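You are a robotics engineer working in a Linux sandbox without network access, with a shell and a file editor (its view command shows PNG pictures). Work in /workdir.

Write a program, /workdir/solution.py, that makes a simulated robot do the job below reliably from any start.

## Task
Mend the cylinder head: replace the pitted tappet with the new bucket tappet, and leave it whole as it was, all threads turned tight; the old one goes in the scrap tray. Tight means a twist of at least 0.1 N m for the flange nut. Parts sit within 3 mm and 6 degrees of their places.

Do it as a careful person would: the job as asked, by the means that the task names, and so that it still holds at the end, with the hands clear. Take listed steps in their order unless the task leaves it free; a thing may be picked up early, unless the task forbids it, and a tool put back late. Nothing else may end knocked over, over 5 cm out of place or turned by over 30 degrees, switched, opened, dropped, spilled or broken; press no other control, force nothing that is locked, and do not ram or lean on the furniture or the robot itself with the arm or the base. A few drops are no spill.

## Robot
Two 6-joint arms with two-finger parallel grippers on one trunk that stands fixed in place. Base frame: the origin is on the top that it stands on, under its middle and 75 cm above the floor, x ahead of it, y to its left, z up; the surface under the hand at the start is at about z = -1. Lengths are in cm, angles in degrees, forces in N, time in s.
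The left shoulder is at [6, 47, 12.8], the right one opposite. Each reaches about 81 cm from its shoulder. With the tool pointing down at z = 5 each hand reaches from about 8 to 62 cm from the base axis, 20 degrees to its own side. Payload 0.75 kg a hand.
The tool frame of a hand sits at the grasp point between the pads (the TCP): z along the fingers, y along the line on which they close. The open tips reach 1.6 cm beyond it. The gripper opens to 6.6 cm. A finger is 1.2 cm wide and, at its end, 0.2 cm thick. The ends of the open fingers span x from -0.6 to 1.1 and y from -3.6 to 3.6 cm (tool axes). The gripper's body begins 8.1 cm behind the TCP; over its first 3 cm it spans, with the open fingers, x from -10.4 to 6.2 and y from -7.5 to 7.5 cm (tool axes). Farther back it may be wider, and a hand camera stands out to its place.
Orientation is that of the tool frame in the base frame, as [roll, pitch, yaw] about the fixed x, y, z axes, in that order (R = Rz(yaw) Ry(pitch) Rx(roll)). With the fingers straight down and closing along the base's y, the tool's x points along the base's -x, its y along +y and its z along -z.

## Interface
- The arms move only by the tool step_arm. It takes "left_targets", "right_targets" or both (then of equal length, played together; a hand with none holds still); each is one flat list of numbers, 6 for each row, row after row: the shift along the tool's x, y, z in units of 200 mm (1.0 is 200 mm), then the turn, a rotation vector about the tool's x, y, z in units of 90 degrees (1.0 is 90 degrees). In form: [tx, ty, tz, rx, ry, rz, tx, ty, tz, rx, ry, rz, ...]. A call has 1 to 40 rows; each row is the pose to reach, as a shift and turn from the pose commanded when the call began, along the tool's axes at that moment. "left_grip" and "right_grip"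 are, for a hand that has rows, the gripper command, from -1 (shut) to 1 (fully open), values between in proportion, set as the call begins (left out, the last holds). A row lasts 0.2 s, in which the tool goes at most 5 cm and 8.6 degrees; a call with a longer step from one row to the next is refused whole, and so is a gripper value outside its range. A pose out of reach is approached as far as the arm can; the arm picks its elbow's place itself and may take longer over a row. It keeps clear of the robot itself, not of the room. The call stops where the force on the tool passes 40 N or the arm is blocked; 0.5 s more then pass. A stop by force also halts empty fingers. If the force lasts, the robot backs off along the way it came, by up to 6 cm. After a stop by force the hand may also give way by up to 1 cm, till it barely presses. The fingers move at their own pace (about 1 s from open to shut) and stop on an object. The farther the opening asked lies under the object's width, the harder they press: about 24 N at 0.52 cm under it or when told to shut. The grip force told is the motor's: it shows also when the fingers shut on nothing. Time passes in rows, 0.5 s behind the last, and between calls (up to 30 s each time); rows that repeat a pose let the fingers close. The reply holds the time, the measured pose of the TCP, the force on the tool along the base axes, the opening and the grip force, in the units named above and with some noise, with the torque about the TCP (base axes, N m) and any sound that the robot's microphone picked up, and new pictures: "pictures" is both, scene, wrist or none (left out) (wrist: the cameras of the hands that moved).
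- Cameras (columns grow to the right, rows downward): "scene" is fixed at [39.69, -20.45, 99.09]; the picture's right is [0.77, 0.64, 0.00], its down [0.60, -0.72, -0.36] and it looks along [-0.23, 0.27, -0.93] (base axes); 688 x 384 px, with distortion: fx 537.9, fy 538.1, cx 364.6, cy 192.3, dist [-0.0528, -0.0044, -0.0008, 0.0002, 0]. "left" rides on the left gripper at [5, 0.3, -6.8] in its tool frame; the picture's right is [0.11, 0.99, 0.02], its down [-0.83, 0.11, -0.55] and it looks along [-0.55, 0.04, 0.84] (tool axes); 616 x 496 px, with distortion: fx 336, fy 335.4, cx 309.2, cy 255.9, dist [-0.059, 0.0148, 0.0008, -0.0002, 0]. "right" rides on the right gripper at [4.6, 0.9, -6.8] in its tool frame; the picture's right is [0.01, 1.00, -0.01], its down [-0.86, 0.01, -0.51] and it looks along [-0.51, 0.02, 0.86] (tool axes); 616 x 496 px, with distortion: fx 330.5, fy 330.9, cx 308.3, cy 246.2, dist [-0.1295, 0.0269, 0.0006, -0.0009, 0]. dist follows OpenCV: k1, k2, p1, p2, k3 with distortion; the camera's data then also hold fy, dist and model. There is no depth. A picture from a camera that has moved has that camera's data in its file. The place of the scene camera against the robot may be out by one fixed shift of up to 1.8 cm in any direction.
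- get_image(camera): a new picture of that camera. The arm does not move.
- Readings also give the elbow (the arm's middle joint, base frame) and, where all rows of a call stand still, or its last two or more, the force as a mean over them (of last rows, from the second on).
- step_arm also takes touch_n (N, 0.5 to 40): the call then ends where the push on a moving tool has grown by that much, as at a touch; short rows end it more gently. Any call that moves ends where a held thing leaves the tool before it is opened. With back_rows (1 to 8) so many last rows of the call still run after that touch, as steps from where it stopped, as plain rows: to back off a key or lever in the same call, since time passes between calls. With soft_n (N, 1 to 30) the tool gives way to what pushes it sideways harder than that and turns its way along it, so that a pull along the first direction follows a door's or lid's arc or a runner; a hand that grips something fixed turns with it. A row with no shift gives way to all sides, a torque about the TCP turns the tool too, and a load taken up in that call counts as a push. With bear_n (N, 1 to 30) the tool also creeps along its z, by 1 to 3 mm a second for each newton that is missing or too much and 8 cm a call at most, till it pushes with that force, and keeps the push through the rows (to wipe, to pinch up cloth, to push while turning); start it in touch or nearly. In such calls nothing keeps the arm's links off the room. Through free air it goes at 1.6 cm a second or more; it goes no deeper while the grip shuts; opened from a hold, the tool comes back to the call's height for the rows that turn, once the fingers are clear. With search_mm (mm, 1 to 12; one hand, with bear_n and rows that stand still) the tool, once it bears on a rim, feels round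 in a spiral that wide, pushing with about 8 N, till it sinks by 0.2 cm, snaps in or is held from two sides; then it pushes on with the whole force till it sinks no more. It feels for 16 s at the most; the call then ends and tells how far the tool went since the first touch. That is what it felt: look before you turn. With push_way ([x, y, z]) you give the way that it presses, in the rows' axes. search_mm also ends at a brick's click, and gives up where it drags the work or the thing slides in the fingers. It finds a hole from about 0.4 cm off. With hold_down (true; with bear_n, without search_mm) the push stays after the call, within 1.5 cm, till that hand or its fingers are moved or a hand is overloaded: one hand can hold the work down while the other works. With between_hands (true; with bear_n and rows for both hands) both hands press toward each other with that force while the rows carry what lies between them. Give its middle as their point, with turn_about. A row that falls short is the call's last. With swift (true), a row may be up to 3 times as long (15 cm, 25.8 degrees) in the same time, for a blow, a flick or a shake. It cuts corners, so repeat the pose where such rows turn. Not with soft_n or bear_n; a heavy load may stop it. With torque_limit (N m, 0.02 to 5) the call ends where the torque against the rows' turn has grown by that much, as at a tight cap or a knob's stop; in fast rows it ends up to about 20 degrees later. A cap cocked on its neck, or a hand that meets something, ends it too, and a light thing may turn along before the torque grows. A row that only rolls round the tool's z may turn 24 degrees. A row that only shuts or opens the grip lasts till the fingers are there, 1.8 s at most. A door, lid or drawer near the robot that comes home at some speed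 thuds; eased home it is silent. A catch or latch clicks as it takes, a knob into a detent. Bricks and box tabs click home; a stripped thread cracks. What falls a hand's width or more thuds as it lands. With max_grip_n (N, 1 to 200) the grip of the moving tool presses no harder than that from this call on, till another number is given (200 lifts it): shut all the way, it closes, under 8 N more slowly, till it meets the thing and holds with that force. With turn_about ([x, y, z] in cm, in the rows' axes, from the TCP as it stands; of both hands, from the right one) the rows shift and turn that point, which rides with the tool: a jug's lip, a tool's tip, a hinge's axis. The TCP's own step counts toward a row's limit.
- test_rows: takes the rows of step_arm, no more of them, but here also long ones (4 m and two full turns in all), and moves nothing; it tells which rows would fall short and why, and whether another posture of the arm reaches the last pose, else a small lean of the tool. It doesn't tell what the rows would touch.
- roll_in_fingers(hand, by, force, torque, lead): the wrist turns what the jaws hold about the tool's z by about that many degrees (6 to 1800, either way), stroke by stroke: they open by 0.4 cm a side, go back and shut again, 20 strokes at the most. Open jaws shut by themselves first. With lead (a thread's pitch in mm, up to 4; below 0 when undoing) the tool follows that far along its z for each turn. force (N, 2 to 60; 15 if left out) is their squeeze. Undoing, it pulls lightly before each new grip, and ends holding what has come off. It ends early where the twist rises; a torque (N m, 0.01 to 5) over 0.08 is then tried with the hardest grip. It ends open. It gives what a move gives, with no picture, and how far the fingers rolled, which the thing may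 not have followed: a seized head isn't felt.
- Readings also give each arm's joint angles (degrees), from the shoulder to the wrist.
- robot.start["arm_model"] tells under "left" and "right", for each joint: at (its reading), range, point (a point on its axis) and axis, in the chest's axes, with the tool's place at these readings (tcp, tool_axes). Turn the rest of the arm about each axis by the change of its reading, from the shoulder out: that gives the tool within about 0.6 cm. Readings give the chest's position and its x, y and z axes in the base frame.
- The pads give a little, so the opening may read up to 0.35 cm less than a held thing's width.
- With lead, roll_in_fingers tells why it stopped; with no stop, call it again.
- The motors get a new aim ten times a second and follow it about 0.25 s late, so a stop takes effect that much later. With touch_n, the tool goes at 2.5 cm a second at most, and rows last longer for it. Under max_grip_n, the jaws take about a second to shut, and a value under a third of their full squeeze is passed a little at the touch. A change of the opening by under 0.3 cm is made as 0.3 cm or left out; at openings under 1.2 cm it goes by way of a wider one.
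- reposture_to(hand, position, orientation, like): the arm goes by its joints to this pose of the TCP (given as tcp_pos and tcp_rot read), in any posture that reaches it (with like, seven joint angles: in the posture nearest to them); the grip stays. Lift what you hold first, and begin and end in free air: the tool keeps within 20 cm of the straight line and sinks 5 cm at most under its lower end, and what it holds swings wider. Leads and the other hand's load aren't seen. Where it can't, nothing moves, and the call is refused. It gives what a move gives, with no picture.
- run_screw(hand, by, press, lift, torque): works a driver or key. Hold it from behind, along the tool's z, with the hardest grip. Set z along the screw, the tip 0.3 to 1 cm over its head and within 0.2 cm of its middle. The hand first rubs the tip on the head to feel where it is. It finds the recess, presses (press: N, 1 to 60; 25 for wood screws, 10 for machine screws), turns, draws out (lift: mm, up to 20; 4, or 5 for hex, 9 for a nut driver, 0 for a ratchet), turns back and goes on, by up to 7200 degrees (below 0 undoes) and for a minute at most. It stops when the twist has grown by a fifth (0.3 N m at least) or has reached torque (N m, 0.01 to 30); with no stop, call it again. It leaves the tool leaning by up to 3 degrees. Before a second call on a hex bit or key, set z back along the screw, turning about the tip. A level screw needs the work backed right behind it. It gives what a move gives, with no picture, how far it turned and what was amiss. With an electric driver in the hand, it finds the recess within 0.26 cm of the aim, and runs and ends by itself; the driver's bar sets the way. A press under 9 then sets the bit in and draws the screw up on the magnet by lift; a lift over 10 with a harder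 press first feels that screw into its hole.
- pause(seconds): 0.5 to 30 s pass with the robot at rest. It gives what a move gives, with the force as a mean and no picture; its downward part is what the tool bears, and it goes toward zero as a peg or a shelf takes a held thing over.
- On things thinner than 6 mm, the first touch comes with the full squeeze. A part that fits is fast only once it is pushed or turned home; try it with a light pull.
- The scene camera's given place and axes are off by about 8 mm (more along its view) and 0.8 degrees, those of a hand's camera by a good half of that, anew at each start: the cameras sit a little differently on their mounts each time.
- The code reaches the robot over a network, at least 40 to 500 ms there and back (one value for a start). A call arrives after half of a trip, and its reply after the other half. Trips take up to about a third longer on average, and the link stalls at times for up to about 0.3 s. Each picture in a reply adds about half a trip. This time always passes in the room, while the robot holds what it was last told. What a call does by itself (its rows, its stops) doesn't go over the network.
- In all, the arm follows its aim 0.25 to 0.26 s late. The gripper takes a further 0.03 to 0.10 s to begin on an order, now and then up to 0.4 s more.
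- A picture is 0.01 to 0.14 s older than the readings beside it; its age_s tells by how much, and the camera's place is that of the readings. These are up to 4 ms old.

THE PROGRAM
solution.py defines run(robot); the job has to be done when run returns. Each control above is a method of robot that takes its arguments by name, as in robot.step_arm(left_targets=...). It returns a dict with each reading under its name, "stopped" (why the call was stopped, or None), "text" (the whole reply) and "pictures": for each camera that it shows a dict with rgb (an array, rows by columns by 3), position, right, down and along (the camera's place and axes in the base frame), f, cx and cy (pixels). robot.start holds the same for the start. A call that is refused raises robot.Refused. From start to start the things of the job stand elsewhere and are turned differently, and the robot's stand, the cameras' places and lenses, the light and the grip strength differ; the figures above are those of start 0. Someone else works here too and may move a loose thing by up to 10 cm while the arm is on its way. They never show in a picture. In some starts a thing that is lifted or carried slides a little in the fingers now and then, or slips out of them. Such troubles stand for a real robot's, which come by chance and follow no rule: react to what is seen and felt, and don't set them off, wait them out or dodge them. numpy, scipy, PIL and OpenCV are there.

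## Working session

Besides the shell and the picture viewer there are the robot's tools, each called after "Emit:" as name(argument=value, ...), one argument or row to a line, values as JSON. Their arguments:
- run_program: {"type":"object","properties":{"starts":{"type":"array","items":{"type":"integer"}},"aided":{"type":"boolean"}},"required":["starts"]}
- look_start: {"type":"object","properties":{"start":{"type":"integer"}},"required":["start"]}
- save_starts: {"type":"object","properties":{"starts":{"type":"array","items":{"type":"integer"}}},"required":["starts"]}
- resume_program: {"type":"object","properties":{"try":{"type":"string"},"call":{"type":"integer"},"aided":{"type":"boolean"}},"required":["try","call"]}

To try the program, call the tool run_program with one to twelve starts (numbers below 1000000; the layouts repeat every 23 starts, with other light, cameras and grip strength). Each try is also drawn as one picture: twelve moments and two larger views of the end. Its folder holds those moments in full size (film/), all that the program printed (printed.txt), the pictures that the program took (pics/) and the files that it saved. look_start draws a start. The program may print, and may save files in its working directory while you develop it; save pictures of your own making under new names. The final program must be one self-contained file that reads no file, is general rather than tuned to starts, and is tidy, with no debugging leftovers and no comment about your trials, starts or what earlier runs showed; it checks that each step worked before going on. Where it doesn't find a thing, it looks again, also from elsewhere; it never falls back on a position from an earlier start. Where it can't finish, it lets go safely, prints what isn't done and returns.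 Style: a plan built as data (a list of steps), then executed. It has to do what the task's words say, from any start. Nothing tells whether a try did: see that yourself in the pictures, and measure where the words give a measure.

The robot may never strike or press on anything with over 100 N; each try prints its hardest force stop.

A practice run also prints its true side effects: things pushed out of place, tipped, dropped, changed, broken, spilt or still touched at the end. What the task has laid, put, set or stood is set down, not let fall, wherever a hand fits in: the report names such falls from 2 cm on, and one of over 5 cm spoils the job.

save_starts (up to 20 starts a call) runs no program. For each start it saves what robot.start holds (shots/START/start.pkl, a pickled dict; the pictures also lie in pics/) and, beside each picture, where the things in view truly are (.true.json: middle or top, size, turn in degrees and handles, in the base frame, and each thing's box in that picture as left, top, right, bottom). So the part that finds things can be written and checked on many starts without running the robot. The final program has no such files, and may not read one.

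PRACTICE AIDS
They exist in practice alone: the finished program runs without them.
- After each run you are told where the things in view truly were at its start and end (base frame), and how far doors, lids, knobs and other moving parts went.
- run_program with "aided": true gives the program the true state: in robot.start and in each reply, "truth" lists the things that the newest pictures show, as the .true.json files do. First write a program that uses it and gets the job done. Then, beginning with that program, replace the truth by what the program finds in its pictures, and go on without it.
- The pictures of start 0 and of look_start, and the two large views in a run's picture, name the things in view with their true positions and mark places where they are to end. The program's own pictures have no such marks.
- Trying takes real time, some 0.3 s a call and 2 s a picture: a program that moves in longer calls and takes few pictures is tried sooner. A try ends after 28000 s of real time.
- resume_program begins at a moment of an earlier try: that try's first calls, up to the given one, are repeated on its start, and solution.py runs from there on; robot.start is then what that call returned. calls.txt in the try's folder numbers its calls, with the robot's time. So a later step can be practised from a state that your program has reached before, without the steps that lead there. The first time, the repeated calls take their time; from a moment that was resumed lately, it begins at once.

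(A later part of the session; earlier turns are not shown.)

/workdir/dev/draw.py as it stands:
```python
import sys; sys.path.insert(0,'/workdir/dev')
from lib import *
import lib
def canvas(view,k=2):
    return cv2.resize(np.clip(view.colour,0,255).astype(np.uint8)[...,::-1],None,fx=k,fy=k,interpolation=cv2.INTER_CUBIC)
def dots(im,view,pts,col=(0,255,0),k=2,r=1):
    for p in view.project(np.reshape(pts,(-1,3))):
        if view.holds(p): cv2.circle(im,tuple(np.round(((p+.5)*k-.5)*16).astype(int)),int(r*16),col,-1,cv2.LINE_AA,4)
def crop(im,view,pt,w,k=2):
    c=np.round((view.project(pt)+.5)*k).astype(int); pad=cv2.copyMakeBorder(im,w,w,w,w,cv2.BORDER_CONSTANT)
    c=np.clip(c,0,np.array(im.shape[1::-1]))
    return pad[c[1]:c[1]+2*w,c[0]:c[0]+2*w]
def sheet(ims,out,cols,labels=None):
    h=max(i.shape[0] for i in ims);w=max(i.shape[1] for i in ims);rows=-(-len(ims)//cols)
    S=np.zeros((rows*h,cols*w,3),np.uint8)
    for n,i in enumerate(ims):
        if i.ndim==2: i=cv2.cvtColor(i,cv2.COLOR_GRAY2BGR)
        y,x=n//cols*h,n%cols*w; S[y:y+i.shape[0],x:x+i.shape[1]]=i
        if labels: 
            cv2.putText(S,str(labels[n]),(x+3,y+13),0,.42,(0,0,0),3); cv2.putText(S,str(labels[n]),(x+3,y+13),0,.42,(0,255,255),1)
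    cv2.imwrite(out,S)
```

```bash
cd /workdir && cat src/70_hands.py
```

```text
# ---------------------------------------------------------------------------------------------------- handling

AROUND = np.r_[np.zeros((1, 3)), 11 * circle(5), 24 * circle(8)]


def count_near(spot, others):
    return sum(norm((spot - other)[:2]) < 1.5 for other in others)


class Hands(Workplace):
    """Finding, taking, carrying and seating parts."""
    CLEAR_MATCH = 0.5

    def match(self, view, part, poses, reach):
        """The pose of a resting part, within reach of the given ones, that agrees best with a view, and how well."""
        steps = np.arange(-reach, reach + 0.01, 0.15)
        pose = best_match(view, part.shape, poses, grid(steps, steps, [0]).reshape(-1, 3))
        rocking = [5, 0.5] if part.kind is SHAFT else [0.01, 0.01]
        swivel = 10 if len(part.swivelled(pose)) > 1 else 0.01
        return fit_shape(view, part.shape, pose, [1, 1, 0.05, *rocking, swivel], turn("z", yaw_of(pose)))

    def sight(self, view, part, reach):
        """Tells whether a view shows a resting part about where it is thought to be, and notes its exact pose."""
        pose, score = self.match(view, part, part.swivelled(part.pose), reach)
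        trace_part("  sight", self, view, part, pose, "score", score, "moved", pose[:3, 3] - part.position)
        part.pose, part.state = (pose, LOOSE) if score > self.CLEAR_MATCH else (part.pose, LOST)
        return part.state == LOOSE

    def check_seated(self, view, part):
        """See whether a part is in its place, rests just over it or is not there; the deeper, the less its play."""
        steps, play = np.arange(-1.2, 1.21, 0.15), 0.1 if part.round else 0.28
        shifts = grid(steps, steps, np.arange(0, part.kind.entry + 0.1, 0.15)).reshape(-1, 3)
        shifts = shifts[norm(shifts * FLAT, axis=1) < play * (1 + 3 * (shifts[:, 2] / part.kind.entry) ** 2)]
        turns = range(0, 60, 10) if part.kind is NUT else [0]
        pose = best_match(view, part.shape, [part.home @ frame(axes=turn("z", yaw)) for yaw in turns], shifts,
                          0.03 * norm(shifts * (FLAT / play + UP), axis=1))
        pose, score = fit_shape(view, part.shape, pose, [0.05, 0.05, 0.3, 2, 1, 2], self.head.axes)
        trace_part("  seated", self, view, part, pose, "score", score)
        if score < self.CLEAR_MATCH - 0.05 or pose[2, 3] < part.home[2, 3] - 0.3:
            part.state = LOST
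        elif part.kind is NUT or norm((pose - part.home)[:3, 3]) < 0.3 and askew(pose, part.home) < 6:
            part.pose, part.state = part.home, FITTED
        else:
            part.pose, part.state = pose, UNSEATED

    def look_at_place(self, arm, part):
        """A slantwise view, in which a part differs from the bore or the pedestal under it."""
        return self.look_at(arm, part.home[:3, 3], 15, self.head.axes[:, 1])

    def without_others(self, view, part):
        """A view without the head's fixed features and the other parts."""
        if view:
            for x, y, length, width, rounding, top in HEAD_BLOCKS[1:]:
                corners = grid([-1, 1], [-1, 1], [0, 1]).reshape(-1, 3) * [length + rounding, width + rounding, top]
                view.cover(self.head.at(corners + [x, y, 0]))
            for other in self.parts.values():
                if other is not part and other.state != LOST:
                    view.cover(carry(other.pose, other.shape.points))
        return view

    def candidates(self, views, part, rests, middle, reach):
        """The spots of the bench and the deck on which the views suggest that a part lies, best first."""
        steps = [np.arange(-limit, limit, 0.3) for limit in np.broadcast_to(reach, 2)]
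        found = search(views, part.shape, [pose for rest in rests for pose in part.lying(*rest)],
                       self.bench.floor(grid(steps[0] + middle[0], steps[1] + middle[1], [0])[:, :, 0]),
                       partial(self.bench.promise, part), 0.6 * (len(views) > 1))
        taken = [other.position for other in self.parts.values() if other.state == LOOSE]
        spots = []
        for score, pose in found:
            spot = self.bench.floor(carry(pose, part.waist))
            if count_near(spot, taken + spots) == 0 and count_near(spot, part.misses) < 2:
                spots.append(spot)
                trace("  candidate", part.name, score, spot, tilt_of(pose)) if len(spots) < 4 else None
        return spots

    def flange_seen(self, views, pose):
        """How clearly views show the flange of a camshaft that has this pose."""
        flange, shifts = flange_shape(self.head.size), grid([-0.2, 0, 0.2], [-0.2, 0, 0.2], [0]).reshape(-1, 3)
        return sum(edge_scores(view, view.edge_maps(2), flange, pose, shifts).max() ** 2 for view in views if view)

    def right_way_round(self, pose, view):
        """The camshaft's lobes look alike either way round, so look at both its ends."""
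        poses = [pose, pose @ frame(axes=turn("z", 180))]
        ends = [carry(each, self.head.size * FLANGE) for each in poses]
        views = [view] + [self.look_at(self.nearest_arm(end), end, 20) for end in ends]
        return max(poses, key=partial(self.flange_seen, views))

    def recognise(self, part, spot):
        """Look at a spot from above and from the side; tells whether the part lies there, and notes on which face."""
        arm, distance = self.nearest_arm(spot), 15 + 0.7 * part.kind.block[0]
        above = self.without_others(self.look_at(arm, spot + UP, distance) or self.look_at(arm, spot + UP, 26), part)
        if above is None:
            return False
        guesses = [self.match(above, part, frame(spot) @ poses, 1.5) for rest in part.kind.rests
                   for poses in np.array_split(part.lying(*rest), 2) if len(poses)]
        pose, score = max(guesses, key=lambda guess: guess[1])
        trace_part("  recognise", self, above, part, pose, "scores", [(round(tilt_of(p)), round(s, 2)) for p, s in guesses])
        if score < self.CLEAR_MATCH - 0.08:
            return False
        across = unit(np.cross(pose[:3, 1], UP))
        aside = self.without_others(self.look_at(arm, carry(pose, part.waist), distance, across), part) or above
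        verdicts = []
        for first, score in guesses:
            pose, again = self.match(aside, part, part.swivelled(first), 0.6)
            evidence = sum(len(part.shape.seen(pose, view)[0]) * (value - 0.4) for view, value in ((above, score), (aside, again)))
            verdicts.append((evidence * (1 + 0.08 * pose[:3, 2] @ part.pose[:3, 2]), (score + again) / 2, pose))
        evidence, score, pose = max(verdicts, key=lambda verdict: verdict[0])
        trace_part("  verdict", self, aside, part, pose, "scores", [(round(tilt_of(p)), round(e), round(s, 2)) for e, s, p in verdicts])
        if score > self.CLEAR_MATCH and evidence > 15:
            part.pose, part.state = self.right_way_round(pose, above) if part.kind is SHAFT else pose, LOOSE
        return part.state == LOOSE

    def find(self, part):
        """Search around the place where a part was last known to be."""
        if part.home is not None and norm((part.pose - part.home)[:2, 3]) < 4:
            view = self.look_at_place(self.nearest_arm(part.position), part)
            if view:
                self.check_seated(view, part)
        for point in self.bench.floor(part.position + AROUND):
            if part.state == LOST and (self.head.covers(point) or self.bench.openness(point[None])[0] > 0.25):
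                view = self.without_others(self.look_at(self.nearest_arm(point), point + UP, 27), part)
                if view:
                    any(self.recognise(part, spot) for spot in self.candidates([view], part, part.kind.rests, point, 18)[:2])
        if part.state == LOST:
            raise Trouble(f"the {part.name} was not found")

    def check_hold(self, arm):
        """See how the part lies in the fingers now."""
        part, view = arm.load, self.look(arm)
        view.covered = np.zeros_like(view.covered)
        last, axes = view.tool @ arm.in_hand, view.tool[:3, :3]
        pad = view.tool @ frame(PAD)
        slides = grid(np.arange(-0.9, 0.91, 0.15), [0], np.arange(-0.6, 1.21, 0.15)).reshape(-1, 3)
        fits = [fit_shape(view, part.shape, last, [0.1, 0.05, 0.05, 1, 1.5, 1], axes)]
        for tilts in np.array_split(np.arange(-30, 31, 2 if part.kind is SHAFT else 6), 3):
            slid = best_match(view, part.shape, [pad @ frame(axes=turn("y", tilt)) @ inv(pad) @ last for tilt in tilts],
                              slides @ axes.T, 0.002 * np.abs(tilts)[:, None] + 0.08 * norm(slides, axis=1))
            fits.append(fit_shape(view, part.shape, slid, [0.2, 0.05, 0.1, 1, 3, 1], axes))
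        maps = view.edge_maps(0)
        odds = [np.log1p(explained(view, maps, part.shape, pose)) - 0.008 * askew(pose, last) for pose, _ in fits]
        pose, score = fits[np.argmax(np.add(odds, [0.1, 0, 0, 0]))]
        trace_part("  hold", self, view, part, pose, "score", score, "slid", axes.T @ (pose - last)[:3, 3], np.degrees(axes.T @ rotation_vector(pose[:3, :3] @ last[:3, :3].T)))
        if score > self.CLEAR_MATCH - 0.08:
            arm.in_hand = inv(view.tool) @ pose
        part.pose = view.tool @ arm.in_hand

    def holder(self, part):
        return next((arm for arm in self.arms if arm.load is part), None)

    def close_on(self, arm, part, goal):
        """Lower the fingers and shut them; on the camshaft, right beside a lobe, which keeps its heavy end up."""
        arm.move(goal, 0.4)
        arm.settle(goal, 0.13, 0.18, 3)
        if part.kind is SHAFT:
            arm.stay(grip=SHAFT.width * part.size + 0.3)
            arm.settle(shifted(goal, 0.18 * part.pose[:3, 0]), 0.08, 0.2, 3)
        arm.stay(grip=0, look=True)
        self.look(arm)
        if abs(arm.opening + 0.1 - part.kind.width * part.size) > 0.3 + 0.25 * fallen(part.pose):
            trace("  opening", arm.opening)
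            self.let_go(arm, part)
            part.note_miss()
            raise Trouble(f"the fingers did not close on the {part.name}")
        self.note_load(arm, part)

    def note_load(self, arm, part):
        """The pads have drawn the part to the middle and square to them."""
        in_hand = inv(arm.pose) @ part.pose
        faces = {CAP: [0, 1, 0], SHAFT: [0, 1, 1]}.get(part.kind, UP if abs(in_hand[1, 2]) > 0.7 else FLAT)
        normal = in_hand[:3, :3] @ unit(in_hand[1, :3] * faces)
        arm.in_hand = frame(in_hand[:3, 3] * [1, 0, 1], rotation(np.cross(normal, [0, 1, 0])) @ in_hand[:3, :3])
        if part.kind is NUT and not fallen(part.pose):
            arm.in_hand = arm.in_hand @ frame(axes=turn("z", wrap(yaw_of(inv(arm.in_hand)), 60)))
        arm.load, arm.held_width, part.state = part, arm.opening, HELD
        self.check_hold(arm)

    def let_go(self, arm, part):
        """Ease the push, open the fingers and rise."""
        arm.load = None
        arm.move(arm.pose)
        arm.stay(grip=max(part.kind.opening, arm.opening + 0.6))
        arm.move(shifted(arm.pose, 3.5 * UP), 1.0, look=True)
        return self.look(arm)

    def fitting_costs(self, arm, part):
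        """The holds with which a part can be taken from its place or put there, their leans and their costs."""
        holds, leans = part.holds(part.kind.lean)
        return holds, leans, 0.01 * np.abs(leans) + self.costs(arm, part.home @ holds, part.kind.opening, spare=part)

    def take_out(self, part, preferred):
        """Grip a part in its place on the head and lift it clear."""
        choices = {arm: self.fitting_costs(arm, part) for arm in self.arms}
        arm = min(self.arms, key=lambda arm: choices[arm][2].min() + 0.3 * (arm is not preferred))
        holds, _, costs = choices[arm]
        goal = part.pose @ holds[costs.argmin()]
        trace(" take_out", part.name, arm.side, "cost", costs.min(), "yaw", yaw_of(goal), "lean", between(goal[:3, 2], -UP))
        above = shifted(goal, (part.kind.depth + part.kind.block[3] + 0.7) * UP)
        self.travel(arm, shifted(above, max(0, self.head.at(0, 0, 8.2)[2] - above[2, 3]) * UP), part.kind.opening, True)
        self.look(arm)
        if arm.position[2] > above[2, 3] + 1.5:
            arm.settle(frame([*goal[:2, 3], arm.position[2]], goal[:3, :3]), 0.2, 1.0)
            arm.move(above, 1.0, look=True)
            self.look(arm)
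        arm.settle(above, 0.12, 0.3)
        self.close_on(arm, part, goal)
        arm.move(shifted(arm.pose, (part.kind.entry + 1.2) * UP), 0.3, look=True)
        self.check_hold(arm)

    def pick(self, arm, part, hold):
        """Pick a part off the bench; False if it turns out to lie otherwise than was thought."""
        low = part.kind.depth + part.kind.block[3] / 2 + 0.8 + fallen(part.pose)
        for height, reach in ((4.0, 1.5), (low, 0.45)):
            before = part.pose
            self.travel(arm, shifted(part.pose @ hold, height * UP), part.kind.opening, True)
            if not self.sight(self.look(arm), part, reach):
                raise Trouble(f"the {part.name} is no longer where it was")
            if askew(part.pose, before) > 15 and not part.round:
                return False
        goal = part.pose @ hold
        arm.settle(shifted(goal, low * UP), 0.1, 0.3)
        self.close_on(arm, part, goal)
        arm.move(shifted(arm.pose, 2 * UP), 0.7)
        return True

    def fetch(self, part, holds, extras, limit):
        """Pick up a loose part in the easiest way, given each arm's extra costs; None if no way is easy enough."""
        for _ in range(3):
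            cost, index, arm = min(((*self.cheapest(arm, part.pose @ holds, part.kind.opening, extra, spare=part), arm)
                                    for arm, extra in extras.items()), key=lambda choice: choice[0])
            trace(" fetch", part.name, arm.side, "cost", cost, "yaw", yaw_of(part.pose @ holds[index]), "lean", between(holds[index][:3, 2], -UP))
            if cost > limit:
                return None
            if self.pick(arm, part, holds[index]):
                return arm
        raise Trouble(f"the {part.name} does not stay as it was seen")

    def take_anyhow(self, part, preferred):
        """Get a part into a hand; over one that has fallen, the hand leans toward its top if there is room for that."""
        holds = part.waist_holds() if fallen(part.pose) else part.holds(STEEPEST_LEAN)[0]
        slants = tilt_of(holds).max() - tilt_of(holds)
        extra = 0.008 * slants + 0.8 * fallen(part.pose) * (slants > 3)
        arm = self.holder(part) or self.fetch(part, holds, {arm: extra + 0.3 * (arm is not preferred) for arm in self.arms}, 2.8)
        if arm is None:
            part.note_miss()
            raise Trouble(f"the {part.name} lies out of reach")
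        return arm

    def room_for(self, part, poses):
        """How much bare bench is left round a part in each pose, and how far it is from the edge or something large."""
        centres, radius = part.footprint()
        points = self.bench.floor(carry_each(poses, centres))
        room, edge = self.bench.room(points)
        for other in self.parts.values():
            if other.state == LOOSE:
                room = np.minimum(room, other.distance(points))
        return room.min(axis=1) - radius, edge.min(axis=1)

    @staticmethod
    def landing(arm):
        """The axes in which the held part is let go of, to tip onto the most upright face that a lean allows."""
        axes = down(arm.yaw) @ arm.in_hand[:3, :3]
        slant, tilts = tilt_of(axes), [tilt for tilt, _ in arm.load.kind.rests]
        rest = next((tilt for tilt in tilts if slant < tilt + 2.1 * STEEPEST_LEAN), tilts[-1])
        return rotation(unit(np.cross(axes[:, 2], UP)) * np.radians(min(slant - rest, STEEPEST_LEAN + 2))) @ axes

    def free_place(self, arm, taker):
        """A pose for the held part on bare bench, where the given arm can take it again."""
        part, landing = arm.load, self.landing(arm)
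        spots = self.bench.cells[::2, ::2][self.bench.bare[::2, ::2]]
        turns = np.arange(-180, 180, 15 if part.kind is SHAFT else 30)
        places = np.array([frame(spot) for spot in spots])[:, None] @ [frame(axes=turn("z", angle)) for angle in turns]
        places = places.reshape(-1, 4, 4)
        poses = places @ part.laid(np.zeros(3), landing)
        room, edge = self.room_for(part, poses)
        extra = (0.06 * np.maximum(0, 3.5 - room) ** 2 + 0.025 * np.maximum(0, 10 - edge) + 9 * (room < 0.8)
                 + sum(0.0025 * norm(places[:, :2, 3] - near[:2], axis=1) for near in (self.head.position, arm.position))
                 + 0.0003 * np.resize(np.abs(turns), len(poses)))
        if taker is arm:
            extra += 0.015 * np.maximum(0, 14 - np.abs(places[:, 1, 3]))
        else:
            extra += taker.chain.strain(np.array([pad_at(spot + UP, bearing(spot - taker.base), -part.kind.lean / 2)
                                                  for spot in spots])).repeat(len(turns))
        tools = [poses @ inv(arm.in_hand)]
        if fallen(landing):
            yaw, lean = (180, -STEEPEST_LEAN) if arm.in_hand[0, 2] > 0 else (0, STEEPEST_LEAN)
            tools.append(places @ pad_at(UP, bearing(landing[:, 2]) + yaw, lean))
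        cost, index = self.cheapest(arm, np.stack(tools, axis=1), part.kind.opening, extra)
        trace(" free_place", part.name, poses[index][:3, 3], yaw_of(poses[index]), "tilt", tilt_of(landing), "room", room[index], "cost", cost)
        if cost > 9:
            raise Trouble(f"there is no room for the {part.name} on the bench")
        return poses[index]

    def press(self, arm, goal, pace=0.25, look=False):
        """Push down a little beyond a pose; tells how far above it the tool stays."""
        arm.move(shifted(goal, -0.45 * UP), pace, pressing=True, look=look)
        trace("  press", arm.position - goal[:3, 3], arm.reading("contact_force"), arm.reply["stopped"])
        return arm.position[2] - goal[2, 3]

    def set_down(self, arm, pose):
        """Lower the held part until it stands, and let go; tells whether it is then seen there."""
        part = arm.load
        goal = pose @ inv(arm.in_hand)
        self.travel(arm, shifted(goal, UP))
        unloaded = arm.push
        for lower in np.arange(0, 1.3, 0.3):
            if self.press(arm, shifted(goal, -lower * UP)) > -0.22 or arm.push > max(unloaded, 5) + 8:
                break
        part.state = LOST
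        view = self.let_go(arm, part)
        if tilt_of(pose) > 8:
            return self.recognise(part, self.bench.floor(carry(part.pose, part.waist)))
        part.pose = frame(part.position, turn("z", yaw_of(part.pose)))
        return self.sight(view, part, 0.9)

    def park(self, arm, taker):
        """Stand the held part on a free place, after a look that the place is still free."""
        part = arm.load
        for _ in range(5):
            pose, in_hand = self.free_place(arm, taker), arm.in_hand
            self.travel(arm, shifted(pose @ inv(in_hand), 6 * UP), look=True)
            self.check_hold(arm)
            self.bench.revise(self.look_past(arm))
            if self.room_for(part, pose[None])[0][0] > 0.5 and askew(in_hand, arm.in_hand) < 6:
                break
        if not self.set_down(arm, pose):
            raise Trouble(f"the {part.name} does not stand where it was put")

    def set_right(self, part):
        """Bring a part that has fallen onto the bench and upright, by a quarter turn with each grip."""
        for _ in range(6):
            arm = self.holder(part)
            if not (arm and fallen(down() @ arm.in_hand[:3, :3])
                    or part.state == LOOSE and (fallen(part.pose) or self.head.covers(part.position))):
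                return
            arm = self.take_anyhow(part, self.nearest_arm(part.position))
            self.park(arm, arm)
        raise Trouble(f"the {part.name} does not come to stand upright")

    def fitting_pose(self, arm):
        """The pose in which the held part is best put in its place, and its cost; a round part goes in at any turn."""
        part = arm.load
        turns = range(0, 360, 15) if part.round else [0]
        poses = np.array([part.home @ frame(axes=turn("z", angle)) for angle in turns])
        cost, index = self.cheapest(arm, poses @ inv(arm.in_hand), part.kind.opening)
        return poses[index], cost

    def holds_well(self, arm):
        kind = arm.load.kind
        return (between(arm.in_hand[2, :3], -UP) < kind.lean + 9 and abs(arm.in_hand[0, 3] - kind.aside) < 0.4 + kind.aside
                and self.fitting_pose(arm)[1] < 1.7)

    def take_for_fitting(self, part, arms):
        """Get a part into a hand as it must be held to go in its place, by way of a better place if need be."""
        taker, extras = self.nearest_arm(part.home[:3, 3]), {}
        if self.holder(part) in arms and self.holds_well(self.holder(part)):
            return self.holder(part)
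        for arm in arms:
            holds, leans, costs = self.fitting_costs(arm, part)
            extras[arm] = np.array([costs[leans == lean].min() for lean in leans]) if part.round else costs
        for limit in (0.8, 1.3, 1.7):
            arm = not self.holder(part) and self.fetch(part, holds, extras, limit)
            if arm:
                return arm
            self.park(self.take_anyhow(part, taker), taker)
        raise Trouble(f"the {part.name} cannot be gripped for fitting")

    def hover(self, arm, pose, within, aside=np.zeros(3)):
        """Bring the held part to just above its pose on the head; aside keeps it off a neighbour on its way down."""
        part = arm.load
        low = shifted(pose, (part.kind.entry * part.size + 0.5) * UP)
        high = shifted(pose, (self.head.at(0, 0, STUD_TOP + 1.5)[2] + part.height - pose[2, 3]) * UP + aside)
        if norm((part.pose - pose)[:2, 3]) > 0.7 or askew(part.pose, pose) > 6:
            self.travel(arm, high @ inv(arm.in_hand), look=True)
            self.check_hold(arm)
            if not self.holds_well(arm):
                raise Trouble(f"the {part.name} has turned in the fingers")
            arm.settle(high @ inv(arm.in_hand), 0.2, 0.6)
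        arm.move(shifted(low, aside / 2) @ inv(arm.in_hand), 0.8, look=True)
        self.check_hold(arm)
        arm.settle(low @ inv(arm.in_hand), within, 0.25, 8)
        trace("  hover", part.name, (part.pose - low)[:3, 3], askew(part.pose, low))

    def seat(self, arm, aside):
        """Lower the held part into its place, feeling for the way in where it does not go by itself."""
        part, pose = arm.load, self.fitting_pose(arm)[0]
        entry = part.kind.entry * part.size
        for attempt in range(5):
            self.hover(arm, pose, 0.06, aside * (attempt == 0))
            goal = pose @ inv(arm.in_hand)
            if self.press(arm, shifted(goal, (entry - 0.6) * UP), 0.2) > 0.05:
                arm.stay(2, bear_n=6, search_mm=3)
                trace("  searched", arm.position - goal[:3, 3], arm.reply["stopped"])
                if arm.position[2] - goal[2, 3] > entry - 0.55:
                    continue
            for height in np.arange(0, entry - 0.6, 0.8)[::-1]:
                if height < arm.position[2] - goal[2, 3] and self.press(arm, shifted(goal, height * UP)) > 0.25:
                    break
            self.check_hold(arm)
            if part.position[2] - pose[2, 3] < min(0.8, entry - 0.65):
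                part.state = LOST
                view = self.let_go(arm, part)
                self.check_seated(part.kind is TAPPET and self.look_at_place(arm, part) or view, part)
                return
        arm.move(shifted(arm.pose, (entry + 1) * UP), 0.5)
        self.park(arm, arm)
```

```bash
cd /workdir && cat src/80_steps.py; cat dev/exp13.py dev/build.sh dev/harness.py
```

```text
# ---------------------------------------------------------------------------------------------------- the nuts

PITCH, FREE_RISE = 0.125, 0.73
TIGHT = 0.13


class NutTurner:
    """A hand that turns one nut on its stud, stroke by stroke; way is 1 to undo it and -1 to do it up."""
    LONG, SHORT = 120, 60

    def __init__(self, hands, nut, way):
        self.hands, self.nut, self.way = hands, nut, way
        self.arm = hands.nearest_arm(nut.home[:3, 3])
        self.rise = self.top = FREE_RISE * nut.size
        self.yaw = self.stroke_start(hands.head.yaw + 90)

    def stroke_start(self, flats):
        """The tool's yaw on the nut's flats from which a stroke stays clear of the wrist's limit and of the mast."""
        middle = -10 * self.arm.sign - self.way * self.LONG / 2
        return middle + wrap(flats - middle, 60)

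    def on_nut(self, above=0.0):
        rise = np.clip(self.rise, 0, self.top)
        return frame(self.nut.home[:3, 3] + (rise + above + TIP - NUT.depth) * UP, down(self.yaw))

    def gauge(self):
        """See how high the nut sits on its stud and how it is turned."""
        nut, view = self.nut, self.hands.look(self.arm)
        shifts = grid([0], [-0.14, -0.07, 0, 0.07, 0.14], np.arange(-0.1, 1.1, 0.1)).reshape(-1, 3)
        pose = best_match(view, nut.shape, [nut.home @ frame(axes=turn("z", yaw)) for yaw in range(0, 60, 6)],
                          shifts @ turn("z", self.arm.yaw).T)
        pose, score = fit_shape(view, nut.shape, pose, [0.02, 0.1, 0.5, 0.5, 0.5, 10], turn("z", self.arm.yaw))
        trace_part("  gauge", self.hands, view, nut, pose, "score", score)
        if score < Hands.CLEAR_MATCH - 0.05:
            nut.state = LOST
            raise Trouble(f"the {nut.name} is not seen on its stud")
        nut.pose = frame([*nut.home[:2, 3], pose[2, 3]], turn("z", yaw_of(pose)))
        return pose[2, 3] - nut.home[2, 3]

    def engage(self):
        """Bring the open fingers down beside the nut's flats."""
        self.hands.travel(self.arm, self.on_nut(2.0), NUT.opening, True)
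        self.rise = float(np.clip(self.gauge(), 0, self.top))
        self.yaw = self.stroke_start(yaw_of(self.nut.pose))
        self.arm.settle(self.on_nut(1.4), 0.12, 0.3)
        self.arm.move(self.on_nut(), 0.4)

    def check_grip(self):
        if self.arm.opening < 0.7 * NUT.width:
            self.hands.let_go(self.arm, self.nut)
            raise Trouble(f"the fingers came off the {self.nut.name}")

    def stroke(self, firm):
        """Go back to the flats, grip and turn; tells whether the twist ended it.

        A firm stroke is short and slow, with the nut in the middle of the pads, which lies beside the tool's axis.
        """
        arm, degrees = self.arm, self.way * (self.SHORT if firm else self.LONG)
        if abs(self.yaw - arm.yaw) > 3 or arm.opening < 2:
            arm.spin(self.yaw - arm.yaw, grip=NUT.opening)
        goal = shifted(self.on_nut(), -0.25 * firm * down(self.yaw + degrees / 3)[:, 0])
        arm.settle(goal, 0.13 if firm else 0.22, 0.18, 4)
        self.rise += PITCH * degrees / 360
        options = {"torque_limit": TIGHT} if self.way < 0 else {}
        reply = arm.spin(degrees, (self.on_nut() - goal)[2, 3], 6 if firm else 23.9, grip=0, **options)
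        trace("  stroke", firm, arm.position - goal[:3, 3], "rise", self.rise, "turned", arm.yaw - self.yaw, "open", arm.opening, "T", arm.reading("torque")[2], (reply["stopped"] or "")[25:60])
        self.check_grip()
        if reply["stopped"]:
            self.yaw = self.stroke_start(arm.yaw)
        return "torque grew" in (reply["stopped"] or "")

    def comes_off(self):
        """Pull lightly, a little at a time; tells whether the nut follows till it is clear of its stud."""
        arm, held = self.arm, self.arm.pose
        for aim in np.arange(0.45, 2.0, 0.45):
            arm.move(shifted(held, aim * UP), 0.3, pressing=True)
            risen = arm.position[2] - held[2, 3]
            trace("  lift test", aim, risen, self.rise, arm.push)
            self.check_grip()
            if risen > 1.0:
                return True
            if aim - risen > np.interp(-arm.push, [11, 12, 17], [0.9, 0.25, 0]):
                break
        arm.move(held)
        return False

    def undo(self):
        arm, nut = self.arm, self.nut
        self.engage()
        for count in range(30):
            self.stroke(firm=count == 0)
            held = arm.pose
            if self.rise > self.top - 0.06 and self.comes_off():
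                nut.pose = arm.pose @ inv(held) @ frame(nut.home[:3, 3] + self.top * UP, turn("z", yaw_of(held)))
                self.hands.note_load(arm, nut)
                return
        self.hands.let_go(arm, nut)
        raise Trouble(f"the {nut.name} does not come off")

    def start(self):
        """Set the held nut on its stud and turn it, till a pull shows that the thread has taken it."""
        arm, nut = self.arm, self.nut
        for attempt in range(7):
            pose = nut.home @ frame(axes=turn("z", self.yaw - yaw_of(nut.home @ inv(arm.in_hand))))
            self.hands.hover(arm, pose, 0.07)
            self.hands.press(arm, shifted(pose @ inv(arm.in_hand), (self.top + 0.25) * UP), 0.15)
            if norm((nut.pose - pose)[:2, 3]) > 0.11 + 0.03 * attempt:
                continue
            arm.spin(-self.LONG, -PITCH * self.LONG / 360, 12)
            if not self.comes_off():
                arm.load, nut.pose, nut.state = None, nut.home, FITTED
                self.rise -= PITCH * self.LONG / 360
                return
        raise Trouble(f"the {nut.name} does not go onto its thread")

    def do_up(self):
        """Turn the nut until the twist rises; gives the number of strokes that this took."""
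        for count in range(1, 45):
            if self.stroke(firm=self.rise < 0.15) and self.rise < 0.4:
                return count
        self.hands.let_go(self.arm, self.nut)
        raise Trouble(f"the {self.nut.name} does not get tight")

    def wring(self):
        """Go on by a degree or two at a time, till the wrist holds a twist that is well above tight."""
        for _ in range(8):
            self.arm.spin(-1.5)
            trace("  wring", self.arm.yaw, self.arm.reading("torque")[2], self.arm.opening, self.arm.reading("contact_force"))
            self.check_grip()
            if self.arm.reading("torque")[2] > 2 * TIGHT:
                return

    def leave(self):
        self.hands.let_go(self.arm, self.nut)
        if self.gauge() > 0.22:
            raise Trouble(f"the {self.nut.name} is not down on its cap")


# ---------------------------------------------------------------------------------------------------- the repair

NUTS = ["first nut", "second nut", "third nut", "fourth nut"]
CAPS = ["first bearing cap", "second bearing cap"]


class Repair(Hands):
    """The steps of the repair. Each can be tried again from wherever it broke off."""

    def add_part(self, name, kind, *place):
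        self.parts[name] = Part(name, kind, self.head.size, frame(self.head.at(*place), self.head.axes))
        return self.parts[name]

    def survey(self):
        self.views, self.calibration = [], None
        for arm in self.arms:
            self.calibrate(arm)
        self.head = max((Head(self.head.position, self.head.yaw - half, self.head.size) for half in (0, 180)),
                        key=lambda head: self.flange_seen(self.views, frame(head.at(0, 0, AXIS_HEIGHT), head.axes)))
        self.bench = Bench(self.head, self.views)
        for name, place in zip(NUTS, product(BEARINGS, (-STUD_SPAN, STUD_SPAN))):
            self.add_part(name, NUT, *place, NUT_TOP)
        for name, bearing_x in zip(CAPS, BEARINGS):
            self.add_part(name, CAP, bearing_x, 0, CAP_TOP)
        self.add_part("camshaft", SHAFT, 0, 0, AXIS_HEIGHT)
        trace_survey(self)

    def find_spare(self, name):
        if name not in self.parts:
            new = self.add_part(name, TAPPET, 0, 0, TAPPET_TOP)
            new.home, new.state = None, LOST
            any(self.recognise(new, spot) for spot in self.candidates(self.views, new, TAPPET.rests[:1], [15, 0], [35, 48])[:4])
        self.locate(name)

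    def locate(self, name):
        part = self.parts[name]
        if part.state == LOST:
            self.find(part)
        self.set_right(part)
        return part

    def take_off(self, name):
        part = self.locate(name)
        arm = self.nearest_arm(part.home[:3, 3])
        if part.state == FITTED and part.kind is NUT:
            NutTurner(self, part, 1).undo()
        elif part.state in (FITTED, UNSEATED):
            self.take_out(part, arm)
        if part.state == HELD:
            self.park(self.holder(part), arm)

    def spot_pitted(self, name):
        """The pitted tappet is the one with a rusty top."""
        rust, looks = np.zeros(len(SEATS)), 0
        for along in (-4, 4, 0, -8, 8):
            view = self.look_at(self.nearest_arm(self.head.position), self.head.at(along, 0, TAPPET_TOP), 20)
            if view is None:
                continue
            pixels = view.project(self.head.at(np.array([1.15 * circle(16) + [seat, 0, TAPPET_TOP] for seat in SEATS])))
            warmth = view.sample(pixels, np.ascontiguousarray(self.bench.tints(view).real)) * view.shows(pixels)
            rust, looks = np.maximum(rust, np.percentile(warmth, 60, axis=1)), looks + 1
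            trace("  rust", rust)
            if looks > 1 and rust.max() > np.sort(rust)[-2] + 0.12:
                for index, seat in enumerate(SEATS):
                    self.add_part(name if index == rust.argmax() else f"tappet {index}", TAPPET, seat, 0, TAPPET_TOP)
                return
        raise Trouble("no tappet looks pitted")

    def look_for_tray(self, arms):
        """Find the tray where it last was, or around that place; False if these arms see it nowhere."""
        middle = self.head.at(0, 0, -DECK_HEIGHT) if self.bench.tray is None else self.bench.tray
        for point in middle + AROUND:
            view = self.look_at(min(arms, key=lambda arm: norm(arm.base - point)), point, 25)
            seen = view and self.bench.find_tray([view])
            trace("  tray", point, seen)
            if seen is not None:
                self.bench.tray = seen
                return True
        return False

    def tray_pose(self, arm):
        """The pose in which the held part is best stood in the tray; None if that is out of the arm's reach."""
        shifts, turns = np.r_[np.zeros((1, 3)), circle(6)], range(0, 360, 15)
        poses = np.array([arm.load.laid(self.bench.tray + shift, turn("z", yaw) @ self.landing(arm))
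                          for shift in shifts for yaw in turns])
        extra = 0.1 * norm(shifts, axis=1).repeat(len(turns))
        cost, index = self.cheapest(arm, poses @ inv(arm.in_hand), TAPPET.opening, extra)
        trace(" tray_pose", arm.side, self.bench.tray, cost)
        return poses[index] if cost < (2.0 if arm is self.nearest_arm(self.bench.tray) else 0.9) else None

    def draw_out(self, name):
        old = self.parts[name]
        if old.state == LOST:
            with suppress(Trouble):
                self.find(old)
        if old.state in (FITTED, UNSEATED):
            self.take_out(old, self.nearest_arm(old.position if self.bench.tray is None else self.bench.tray))

    def scrap(self, name):
        old = self.parts[name]
        if self.bench.tray is None and not self.look_for_tray([self.holder(old)] if old.state == HELD else self.arms):
            raise Trouble("the scrap tray was not found")
        for _ in range(7):
            if old.state == LOST:
                self.find(old)
            self.draw_out(name)
            if old.state == LOOSE and self.bench.in_tray(carry(old.pose, old.waist), 5.5):
                return
            before = self.bench.tray
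            arm = self.take_anyhow(old, self.nearest_arm(before))
            if self.tray_pose(arm) is None or not self.look_for_tray([arm]):
                self.park(arm, self.nearest_arm(before))
            elif norm(self.bench.tray - before) < 2 and self.tray_pose(arm) is not None:
                self.check_hold(arm)
                self.set_down(arm, self.tray_pose(arm))
        raise Trouble(f"the {name} did not get into the tray")

    def put_back(self, name, aside=np.zeros(3)):
        part = self.locate(name)
        if part.state == UNSEATED:
            self.take_out(part, self.busy)
        if part.state != FITTED:
            self.seat(self.take_for_fitting(part, self.arms), aside)
        if part.state != FITTED:
            raise Trouble(f"the {name} does not sit in its place")

    def fit_tappet(self, name, old_name):
        home = self.parts[name].home = self.parts[old_name].home
        gap = min((self.head.local(home[:3, 3])[0] - bearing_x for bearing_x in BEARINGS), key=abs)
        self.put_back(name, 0.3 * np.sign(gap) * self.head.axes[:, 0])

    def screw_on(self, name):
        """A nut that is found at the very top of its stud may not be in the thread, and is set on anew."""
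        nut = self.locate(name)
        turner = NutTurner(self, nut, -1)
        if nut.state == FITTED:
            turner.engage()
            if turner.rise > turner.top - 0.15:
                NutTurner(self, nut, 1).undo()
        if nut.state != FITTED:
            self.take_for_fitting(nut, [turner.arm])
            turner.start()
        turner.do_up()
        turner.leave()

    def tighten(self, name):
        """A tight nut resists a fresh grip on its flats from the first stroke on."""
        turner = NutTurner(self, self.locate(name), -1)
        turner.engage()
        turner.rise = 0.0
        strokes = turner.do_up()
        turner.wring()
        turner.leave()
        if strokes > 1:
            raise Trouble(f"the {name} still turns")

    def withdraw(self):
        if self.busy:
            self.travel(self.busy, self.home(self.busy), look=True)

    def break_off(self):
        """Set down what a hand still holds, on a free place or else right where it is, and take the hands clear."""
        for arm in self.arms:
            with suppress(*MISHAPS):
                if arm.load:
                    self.park(arm, arm)
            with suppress(*MISHAPS):
                if arm.load:
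                    arm.move(frame(self.bench.floor(arm.position) + TIP * UP, arm.pose[:3, :3]), 1.0, touch_n=15)
                    self.let_go(arm, arm.load)
        with suppress(*MISHAPS):
            self.withdraw()


@dataclass(frozen=True)
class Step:
    title: str
    action: object
    names: tuple = ()
    blocking: bool = True  # whether the later steps cannot be done without it

    def __str__(self):
        return self.title.format(*self.names)


def for_each(names, title, action, blocking=True):
    return [Step(title, action, (name,), blocking) for name in names]


PLAN = [
    Step("look over the bench", Repair.survey),
    Step("find the {}", Repair.find_spare, ("new tappet",)),
    *for_each(NUTS + CAPS + ["camshaft"], "take the {} off and lay it aside", Repair.take_off),
    Step("find the {}", Repair.spot_pitted, ("pitted tappet",)),
    Step("draw the {} out of its seat", Repair.draw_out, ("pitted tappet",)),
    Step("put the {} in the scrap tray", Repair.scrap, ("pitted tappet",), blocking=False),
    Step("fit the {} in place of the {}", Repair.fit_tappet, ("new tappet", "pitted tappet")),
    *for_each(["camshaft"] + CAPS, "put the {} back", Repair.put_back),
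    *for_each(NUTS, "screw the {} on", Repair.screw_on, blocking=False),
    *for_each(NUTS, "turn the {} tight", Repair.tighten, blocking=False),
    Step("take the hands clear", Repair.withdraw),
]


def perform(repair, step, tries=8):
    """Try a step until it works; gives what went wrong the last time if it never does."""
    mishap = None
    repair.stops.clear()
    for _ in range(tries):
        try:
            trace("STEP", step)
            step.action(repair, *step.names)
            return None
        except MISHAPS as error:
            trace("TROUBLE", error if isinstance(error, Trouble) else "CRASH " + traceback.format_exc())
            mishap = error
    return mishap


def run(robot):
    repair = Repair(robot)
    trace_job(repair)
    undone = []
    for index, step in enumerate(PLAN):
        mishap = perform(repair, step)
        if mishap:
            repair.break_off()
            undone.append(f"{step} ({mishap})")
            if step.blocking:
                undone += map(str, PLAN[index + 1:-1])
                break
    print(f"Not done: {'; '.join(undone)}." if undone else "The head is mended.")
# development only: the job without screwing on, with parts let go of on purpose on the way
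_rng=[None]; _budget=[0]
_send=Arm.send; _note=Hands.note_load
def _note2(self,arm,part):
    _note(self,arm,part); arm.slip=None
    if _budget[0]: _budget[0]=0; arm.slip=1.5+_rng[0].exponential(9)
def _send2(self,steps,grip=None,look=False,**o):
    if self.load and getattr(self,'slip',None) is not None and len(steps)>4:
        steps=np.array(steps); cum=np.cumsum(norm(np.diff(np.r_[np.zeros((1,3)),steps[:,:3,3]],axis=0),axis=1))
        if cum[-1]>self.slip:
            k=max(0,int(np.searchsorted(cum,self.slip))-1); self.slip=None
            _send(self,steps[:k+1]); trace('DROPPING',self.load.name,_JOB[0].head.local(self.position))
            _send(self,list(inv(steps[k])@steps[k+1:k+3]) or [np.eye(4)],grip=self.opening+0.6)
            return _send(self,[np.eye(4)],grip=0,look=True)
        self.slip-=cum[-1]
    return _send(self,steps,grip,look,**o)
Arm.send=_send2; Hands.note_load=_note2
def _exp(robot):
    job=Repair(robot); trace_job(job)
    _rng[0]=rng=np.random.default_rng(int(np.sum(robot.start['pictures']['scene']['rgb'])))
    plan=PLAN[:16]+PLAN[6:9]+PLAN[13:16]; failed=set()
    for step in plan:
        if set(step.names[:1])&failed: continue
        _budget[0]=rng.uniform()<(.3 if 'nut' in str(step) else .6)
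        m=perform(job,step,6)
        if m:
            trace('GAVE UP',step,m); job.break_off(); failed|=set(step.names[:1])
            if 'shaft' in str(step) or len(failed)>2: break
    job.break_off()
_run=_exp
#!/bin/sh
cd /workdir; cat src/*.py dev/harness.py > dev/lib.py; cat dev/lib.py "$@" > solution.py; python3 -m py_compile solution.py

# ---- development harness
import pickle, os, time, sys, types, traceback
np.set_printoptions(precision=2, suppress=True, linewidth=200, legacy='1.25')
_CALLS=[0]; _LOG=[]
def trace(*a):
    with open('trace.txt','a') as f: print(f'[{_CALLS[0]}]',*[round(float(x),2) if isinstance(x,(float,np.floating)) else x for x in a],file=f)
class Counting:
    def __init__(s,robot): s.r=robot; s.start=robot.start; s.Refused=robot.Refused
    def __getattr__(s,name):
        f=getattr(s.r,name)
        def g(**k):
            try: r=f(**k)
            except s.r.Refused as e:
                trace('REFUSED',name,e); raise
            _CALLS[0]+=1
            h=k.get('hand') or ('left' if 'left_targets' in k else 'right')
            _LOG.append((_CALLS[0],name,k,{a:b for a,b in r.items() if a!='pictures'}))
            with open('raw.txt','a') as o:
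                print(_CALLS[0],name,h,{a:(round(b,2) if isinstance(b,float) else b) for a,b in k.items() if 'targets' not in a},r.get('clock'),*[r.get(f'{h}_{n}') for n in('tcp_pos','tcp_rot','contact_force','torque','opening','grasp_force')],r.get('stopped'),
                  [l for l in r['text'].split('\n') if not l.startswith(('left_','right_','clock','chest','left joints allow','right joints allow'))],file=o)
            return r
        return g
class _P(pickle.Pickler):
    def persistent_id(s,o):
        if isinstance(o,Counting): return 'robot'
        if isinstance(o,Kind): return 'g:'+[n for n in('NUT','CAP','TAPPET','SHAFT') if globals()[n] is o][0]
        if isinstance(o,types.FunctionType) and '<locals>' in o.__qualname__: return 'none'
        if isinstance(o,(type,types.FunctionType)) and globals().get(o.__name__) is o and o.__module__==View.__module__: return 'g:'+o.__name__
        if isinstance(o,np.ndarray) and o.dtype==np.float32 and o.size>100000 and o.ndim>=2 and o.min()>=0 and 20<o.max()<=255.1 and o.shape[2:] in((),(3,)): return ('im',cv2.imencode('.png',np.round(o).astype(np.uint8))[1].tobytes())
class _U(pickle.Unpickler):
    robot=None
    def persistent_load(s,k):
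        if isinstance(k,tuple): return cv2.imdecode(np.frombuffer(k[1],np.uint8),-1).astype(np.float32)
        return s.robot if k=='robot' else None if k=='none' else globals()[k[2:]]
def save_state(job,name=None):
    with open(name or f'state_{_CALLS[0]}.pkl','wb') as f: _P(f).dump((job,_CALLS[0]))
def load_state(path,robot=None):
    u=_U(open(path,'rb')); u.robot=robot; job,_CALLS[0]=u.load(); return job
def truth(reply,name,near=None):
    t=reply.get('truth') or []
    if isinstance(t,dict): t=t.get('things',[])
    t=[x for x in t if x['name']==name]
    if near is not None: t=sorted(t,key=lambda x:norm(np.array(x['centre'])-near))[:1]
    return [(x['centre'],x['yaw'],x.get('tilt')) for x in t]
def dump_log():
    pickle.dump(_LOG,open('log.pkl','wb'))

_VIEWS=[]; _JOB=[None]; _TRUE={}
_NAMES={'nut':'flange nut','cap':'cam bearing cap','aft':'camshaft','new':'bucket tappet','pit':'pitted tappet'}
def _tn(n): return _NAMES[n[:3] if 'tappet' in n else n[-3:]]
def trace_job(job): _JOB[0]=job
def trace_view(v):
    a=v.arm; _VIEWS.append((_CALLS[0],a.side,v.pose,v.tool,v.opening,a.eye,a.load and a.load.name,a.in_hand,{n:(p.pose,p.state) for n,p in _JOB[0].parts.items()}))
def trace_survey(job):
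    T={}
    for l in _LOG:
        for t in l[3].get('truth') or []:
            if 'centre' in t: T[t['name'],tuple(t['centre'])]=t
    h=job.head; trace('head',h.position,h.yaw,h.size,'tray',job.bench.tray)
    taps=np.array([t['centre'] for t in T.values() if 'tappet' in t['name'] and t['centre'][2]>5])
    if len(taps):
        caps=np.array([t['centre'] for t in T.values() if 'cap' in t['name']]); nuts=np.array([t['centre'] for t in T.values() if 'nut' in t['name']])
        P=np.r_[taps,caps,nuts]; L=h.local(P); M=np.array([[x,0] for x in SEATS+BEARINGS]+[[b,y] for b in BEARINGS for y in(-STUD_SPAN,STUD_SPAN)])
        m=M[norm(L[:,None,:2]-M,axis=2).argmin(1)]@[1,1j]; g,o=np.polyfit(m,P[:,:2]@[1,1j],1)
        z=np.mean([taps[:,2].mean()-(TAPPET_TOP-1.265)*h.size,caps[:,2].mean()-(CAP_TOP-.865)*h.size])
        _TRUE['T']=frame(h.position,h.axes)@inv(frame([o.real,o.imag,z],turn('z',np.degrees(np.angle(g)))))
        trace('true shaft yaw',[t['yaw'] for t in T.values() if t['name']=='camshaft'],'true size',abs(g))
    save_state(job,'survey.pkl')
def trace_part(tag,job,view,part,pose,*more):
    h=job.head; c=carry(pose,np.array([-1.585,0,.17])*part.size if part.kind is SHAFT else -part.height/2*UP); out=[]
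    if h.covers(c) and part.home is not None: out=['home',h.axes.T@(pose-part.home)[:3,3]]
    else: out=['at',c]
    out+=['tilt',round(between(pose[:3,2],UP),1)]
    if 'T' in _TRUE:
        t=truth(view.arm.reply,_tn(part.name),carry(inv(_TRUE['T']),c))
        if t:
            e=view.tool[:3,:3].T@(c-carry(_TRUE['T'],t[0][0])); dy=wrap(yaw_of(pose)-t[0][1]-yaw_of(_TRUE['T'])-30*(part.kind is NUT),60 if part.kind is NUT else 360)
            out+=['ERR',e,round(dy) if part.kind is not TAPPET else '','ttilt',t[0][2]]
    trace(tag,part.name,*out,*more)
_run=run
def run(robot):
    robot=Counting(robot)
    try: _run(robot)
    except Exception: trace('CRASH',traceback.format_exc()); print(traceback.format_exc()[-300:])
    finally:
        dump_log(); pickle.dump(_VIEWS,open('views.pkl','wb')); trace('END cpu',time.process_time())
```

```bash
cd /workdir && cat dev/ed.py dev/data.py dev/multi.py dev/drops.py dev/feet.py && cp -r src src_v4b
```

```text
def sub(f,a,b):
    s=open('/workdir/src/'+f).read(); assert s.count(a)==1,(f,a,s.count(a)); open('/workdir/src/'+f,'w').write(s.replace(a,b))
def cut(f,a,b,new):
    s=open('/workdir/src/'+f).read(); i=s.index(a); j=s.index(b,i) if b else len(s); open('/workdir/src/'+f,'w').write(s[:i]+new+s[j:])
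from draw import *
import glob, json
def fixup(job):
    for v in job.views:
        if v.arm: v.covered=finger_mask(v,v.arm.eye)
    return job
def load(k):
    d=glob.glob(f'/workdir/runs/01[78]_start{k}')[0]
    job=fixup(load_state(d+'/state.pkl')); T={}
    for n,name,kw,r in pickle.load(open(d+'/log.pkl','rb')):
        for t in r.get('truth') or []:
            T[(t['name'],tuple(t.get('centre') or t.get('top')))]=t
    return job,list(T.values())
def picture(path):
    j=json.load(open(path[:-4]+'.json')); j['rgb']=cv2.imread(path)[...,::-1]; return j
def old_views():
    d='/workdir/runs/015_start0'; job=fixup(load_state(d+'/state_275.pkl'))
    L=[l for l in pickle.load(open(d+'/log.pkl','rb')) if l[2].get('pictures')]
    out={}
    for l,f in zip(L,sorted(glob.glob(d+'/pics/*.png'))):
        side='left' if 'left' in f else 'right'; arm=job.arms[side=='left']
        arm.take(dict(l[3],pictures={side:picture(f)})); v=job.look(arm); v.truth=l[3]['truth']; out[int(f.split('/')[-1][:3])]=v
    return job,out
class Rec: pass
def run_views(d,calls=None):
    """job after survey, {call: view} with .truth,.load,.in_hand,.parts ; job.T maps truth to belief frame"""
    d='/workdir/runs/'+d; job=load_state(d+'/survey.pkl'); L=pickle.load(open(d+'/log.pkl','rb'))
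    job.bench.__dict__.setdefault('tray',getattr(job,'tray',None)); job.__dict__.setdefault('stops',[]); lib._LOG[:]=L[:lib._CALLS[0]]; t,s=lib.trace,lib.save_state; lib.trace=lib.save_state=lambda *a:None; lib.trace_survey(job); lib.trace,lib.save_state=t,s
    job.T=lib._TRUE.get('T'); files=[f for f in sorted(glob.glob(d+'/pics/*.png'),key=lambda f:int(f.split('/')[-1].split('_')[0])) if not f.split('/')[-1].startswith('000')]
    F={l[0]:(f,l[3]) for l,f in zip([l for l in L if l[2].get('pictures')],files)}; out={}
    for c,side,pose,tool,op,eye,load,ih,parts in pickle.load(open(d+'/views.pkl','rb')):
        if calls is not None and not (calls(c,load,parts) if callable(calls) else c in calls): continue
        if c not in F: continue
        v=View(picture(F[c][0])); v.arm=job.arms[side=='left']; v.pose,v.tool,v.opening=pose,tool,op; v.covered=finger_mask(v,eye)
        v.truth,v.load,v.in_hand,v.parts,v.reply=F[c][1].get('truth'),load,ih,parts,F[c][1]; out[c]=v
    return job,out
def pic_of(d,call):
    d='/workdir/runs/'+d; files=[f for f in sorted(glob.glob(d+'/pics/*.png'),key=lambda f:int(f.split('/')[-1].split('_')[0])) if not f.split('/')[-1].startswith('000')]
    C=[int(l.split()[0]) for l in open(d+'/raw.txt') if "'pictures'" in l]
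    k=max(i for i,c in enumerate(C) if c<=call); return files[k],C[k]
def layout(k):
    lib.Job=Repair; job,T=load(k); job.parts={}; job.busy=None; job.stops=[]
    for v in job.views: v.head=None
    for a in job.arms: a.load=None; a.base=a.chain.points[1]; a.sign=np.sign(a.base[1])
    views=job.views; c,t=job.calibrate,lib.trace_survey
    job.calibrate=lambda arm:setattr(job,'views',views); lib.trace_survey=lambda j:None; job.survey(); lib.trace_survey=t
    return job,T
# multi.py RUN start:call ... -> view/a.png (plain pictures)
from data import *
ims=[];lab=[]
for a in sys.argv[2:]:
    s,c=a.split(':'); f,c=pic_of(f'{sys.argv[1]}_start{s}',int(c)); im=cv2.imread(f)
    ims.append(cv2.resize(im,None,fx=.75,fy=.75,interpolation=cv2.INTER_AREA) if len(sys.argv)>6 else im); lab.append(f'{s}:{c}')
sheet(ims,'/workdir/view/a.png',2 if len(ims)<=4 else 3,lab)
# where did slipped parts come to rest, and was the step then done?
from data import *
import re
for d in sorted(glob.glob(f'/workdir/runs/{sys.argv[1]}_start*')):
    tr=[(int(l[1:l.index(']')]),l) for l in open(d+'/trace.txt') if l.startswith('[') and l[1].isdigit()]
    job=load_state(d+'/survey.pkl'); L=pickle.load(open(d+'/log.pkl','rb')); h=job.head
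    lib._LOG[:]=L[:lib._CALLS[0]]; lib.trace=lib.save_state=lambda *a:None; lib._TRUE.clear(); lib.trace_survey(job); T=lib._TRUE.get('T',np.eye(4))
    for i,(c,l) in enumerate(tr):
        if ' STEP ' in l: step=l.split('STEP')[1]
        if 'slipped' not in l or 'GAVE' in l: continue
        n=re.search('the (.*) slipped',l).group(1); m=L[c-1]; side='left' if 'left_targets' in m[2] else 'right'; p=np.array(m[3][side+'_tcp_pos']); rest=None
        old=[tuple(t['centre']) for m in L[:c-4] for t in m[3].get('truth') or [] if t['name']==lib._tn(n)]; old=np.array(list(set(old)) or [(99,99,99)])
        for m in L[c:c+8]:
            for t in m[3].get('truth') or []:
                if t['name']==lib._tn(n) and rest is None and (n in('camshaft','pitted tappet') or norm(old-t['centre'],axis=1).min()>.25): rest=t
        k=0; out='ok'
        for c2,l2 in tr[i+1:]:
            k+='TROUBLE' in l2
            if 'GAVE UP' in l2: out='FAIL '+l2.strip()[-28:]; break
            if ' STEP ' in l2 and l2.split('STEP')[1]!=step: break
        print(d[-2:],c,n.replace('bearing ',''),'rest',rest and (*h.local(carry(T,rest['centre'])).round(1),'tilt',rest.get('tilt'),'yaw',round(wrap(rest['yaw']-h.yaw))),out,k,c2-c)
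from data import *
ims=[];lab=[]
for d,c in(('027_start55',375),('027_start53',428),('027_start56',146),('027_start50',269),('027_start54',418),('027_start55',380)):
    job,V=run_views(d,[c]); v=V[c]; h=job.head; im=canvas(v,1)
    for x,y in product((-9.3,9.3),(-7.35,7.35)):
        C=np.array([[1,1,0],[-1,1,0],[-1,-1,0],[1,-1,0],[1,1,0]])*[1.55,1.3,0]+[x,y,-DECK_HEIGHT]
        dots(im,v,h.at(polyline(C+1.6*UP,.3,0)[0]),(0,255,0),1,.8); dots(im,v,h.at(C),(255,255,0),1,1.2)
    ims.append(cv2.resize(im,None,fx=.75,fy=.75,interpolation=cv2.INTER_AREA)); lab.append(d)
sheet(ims,'/workdir/view/a.png',3,lab)
```

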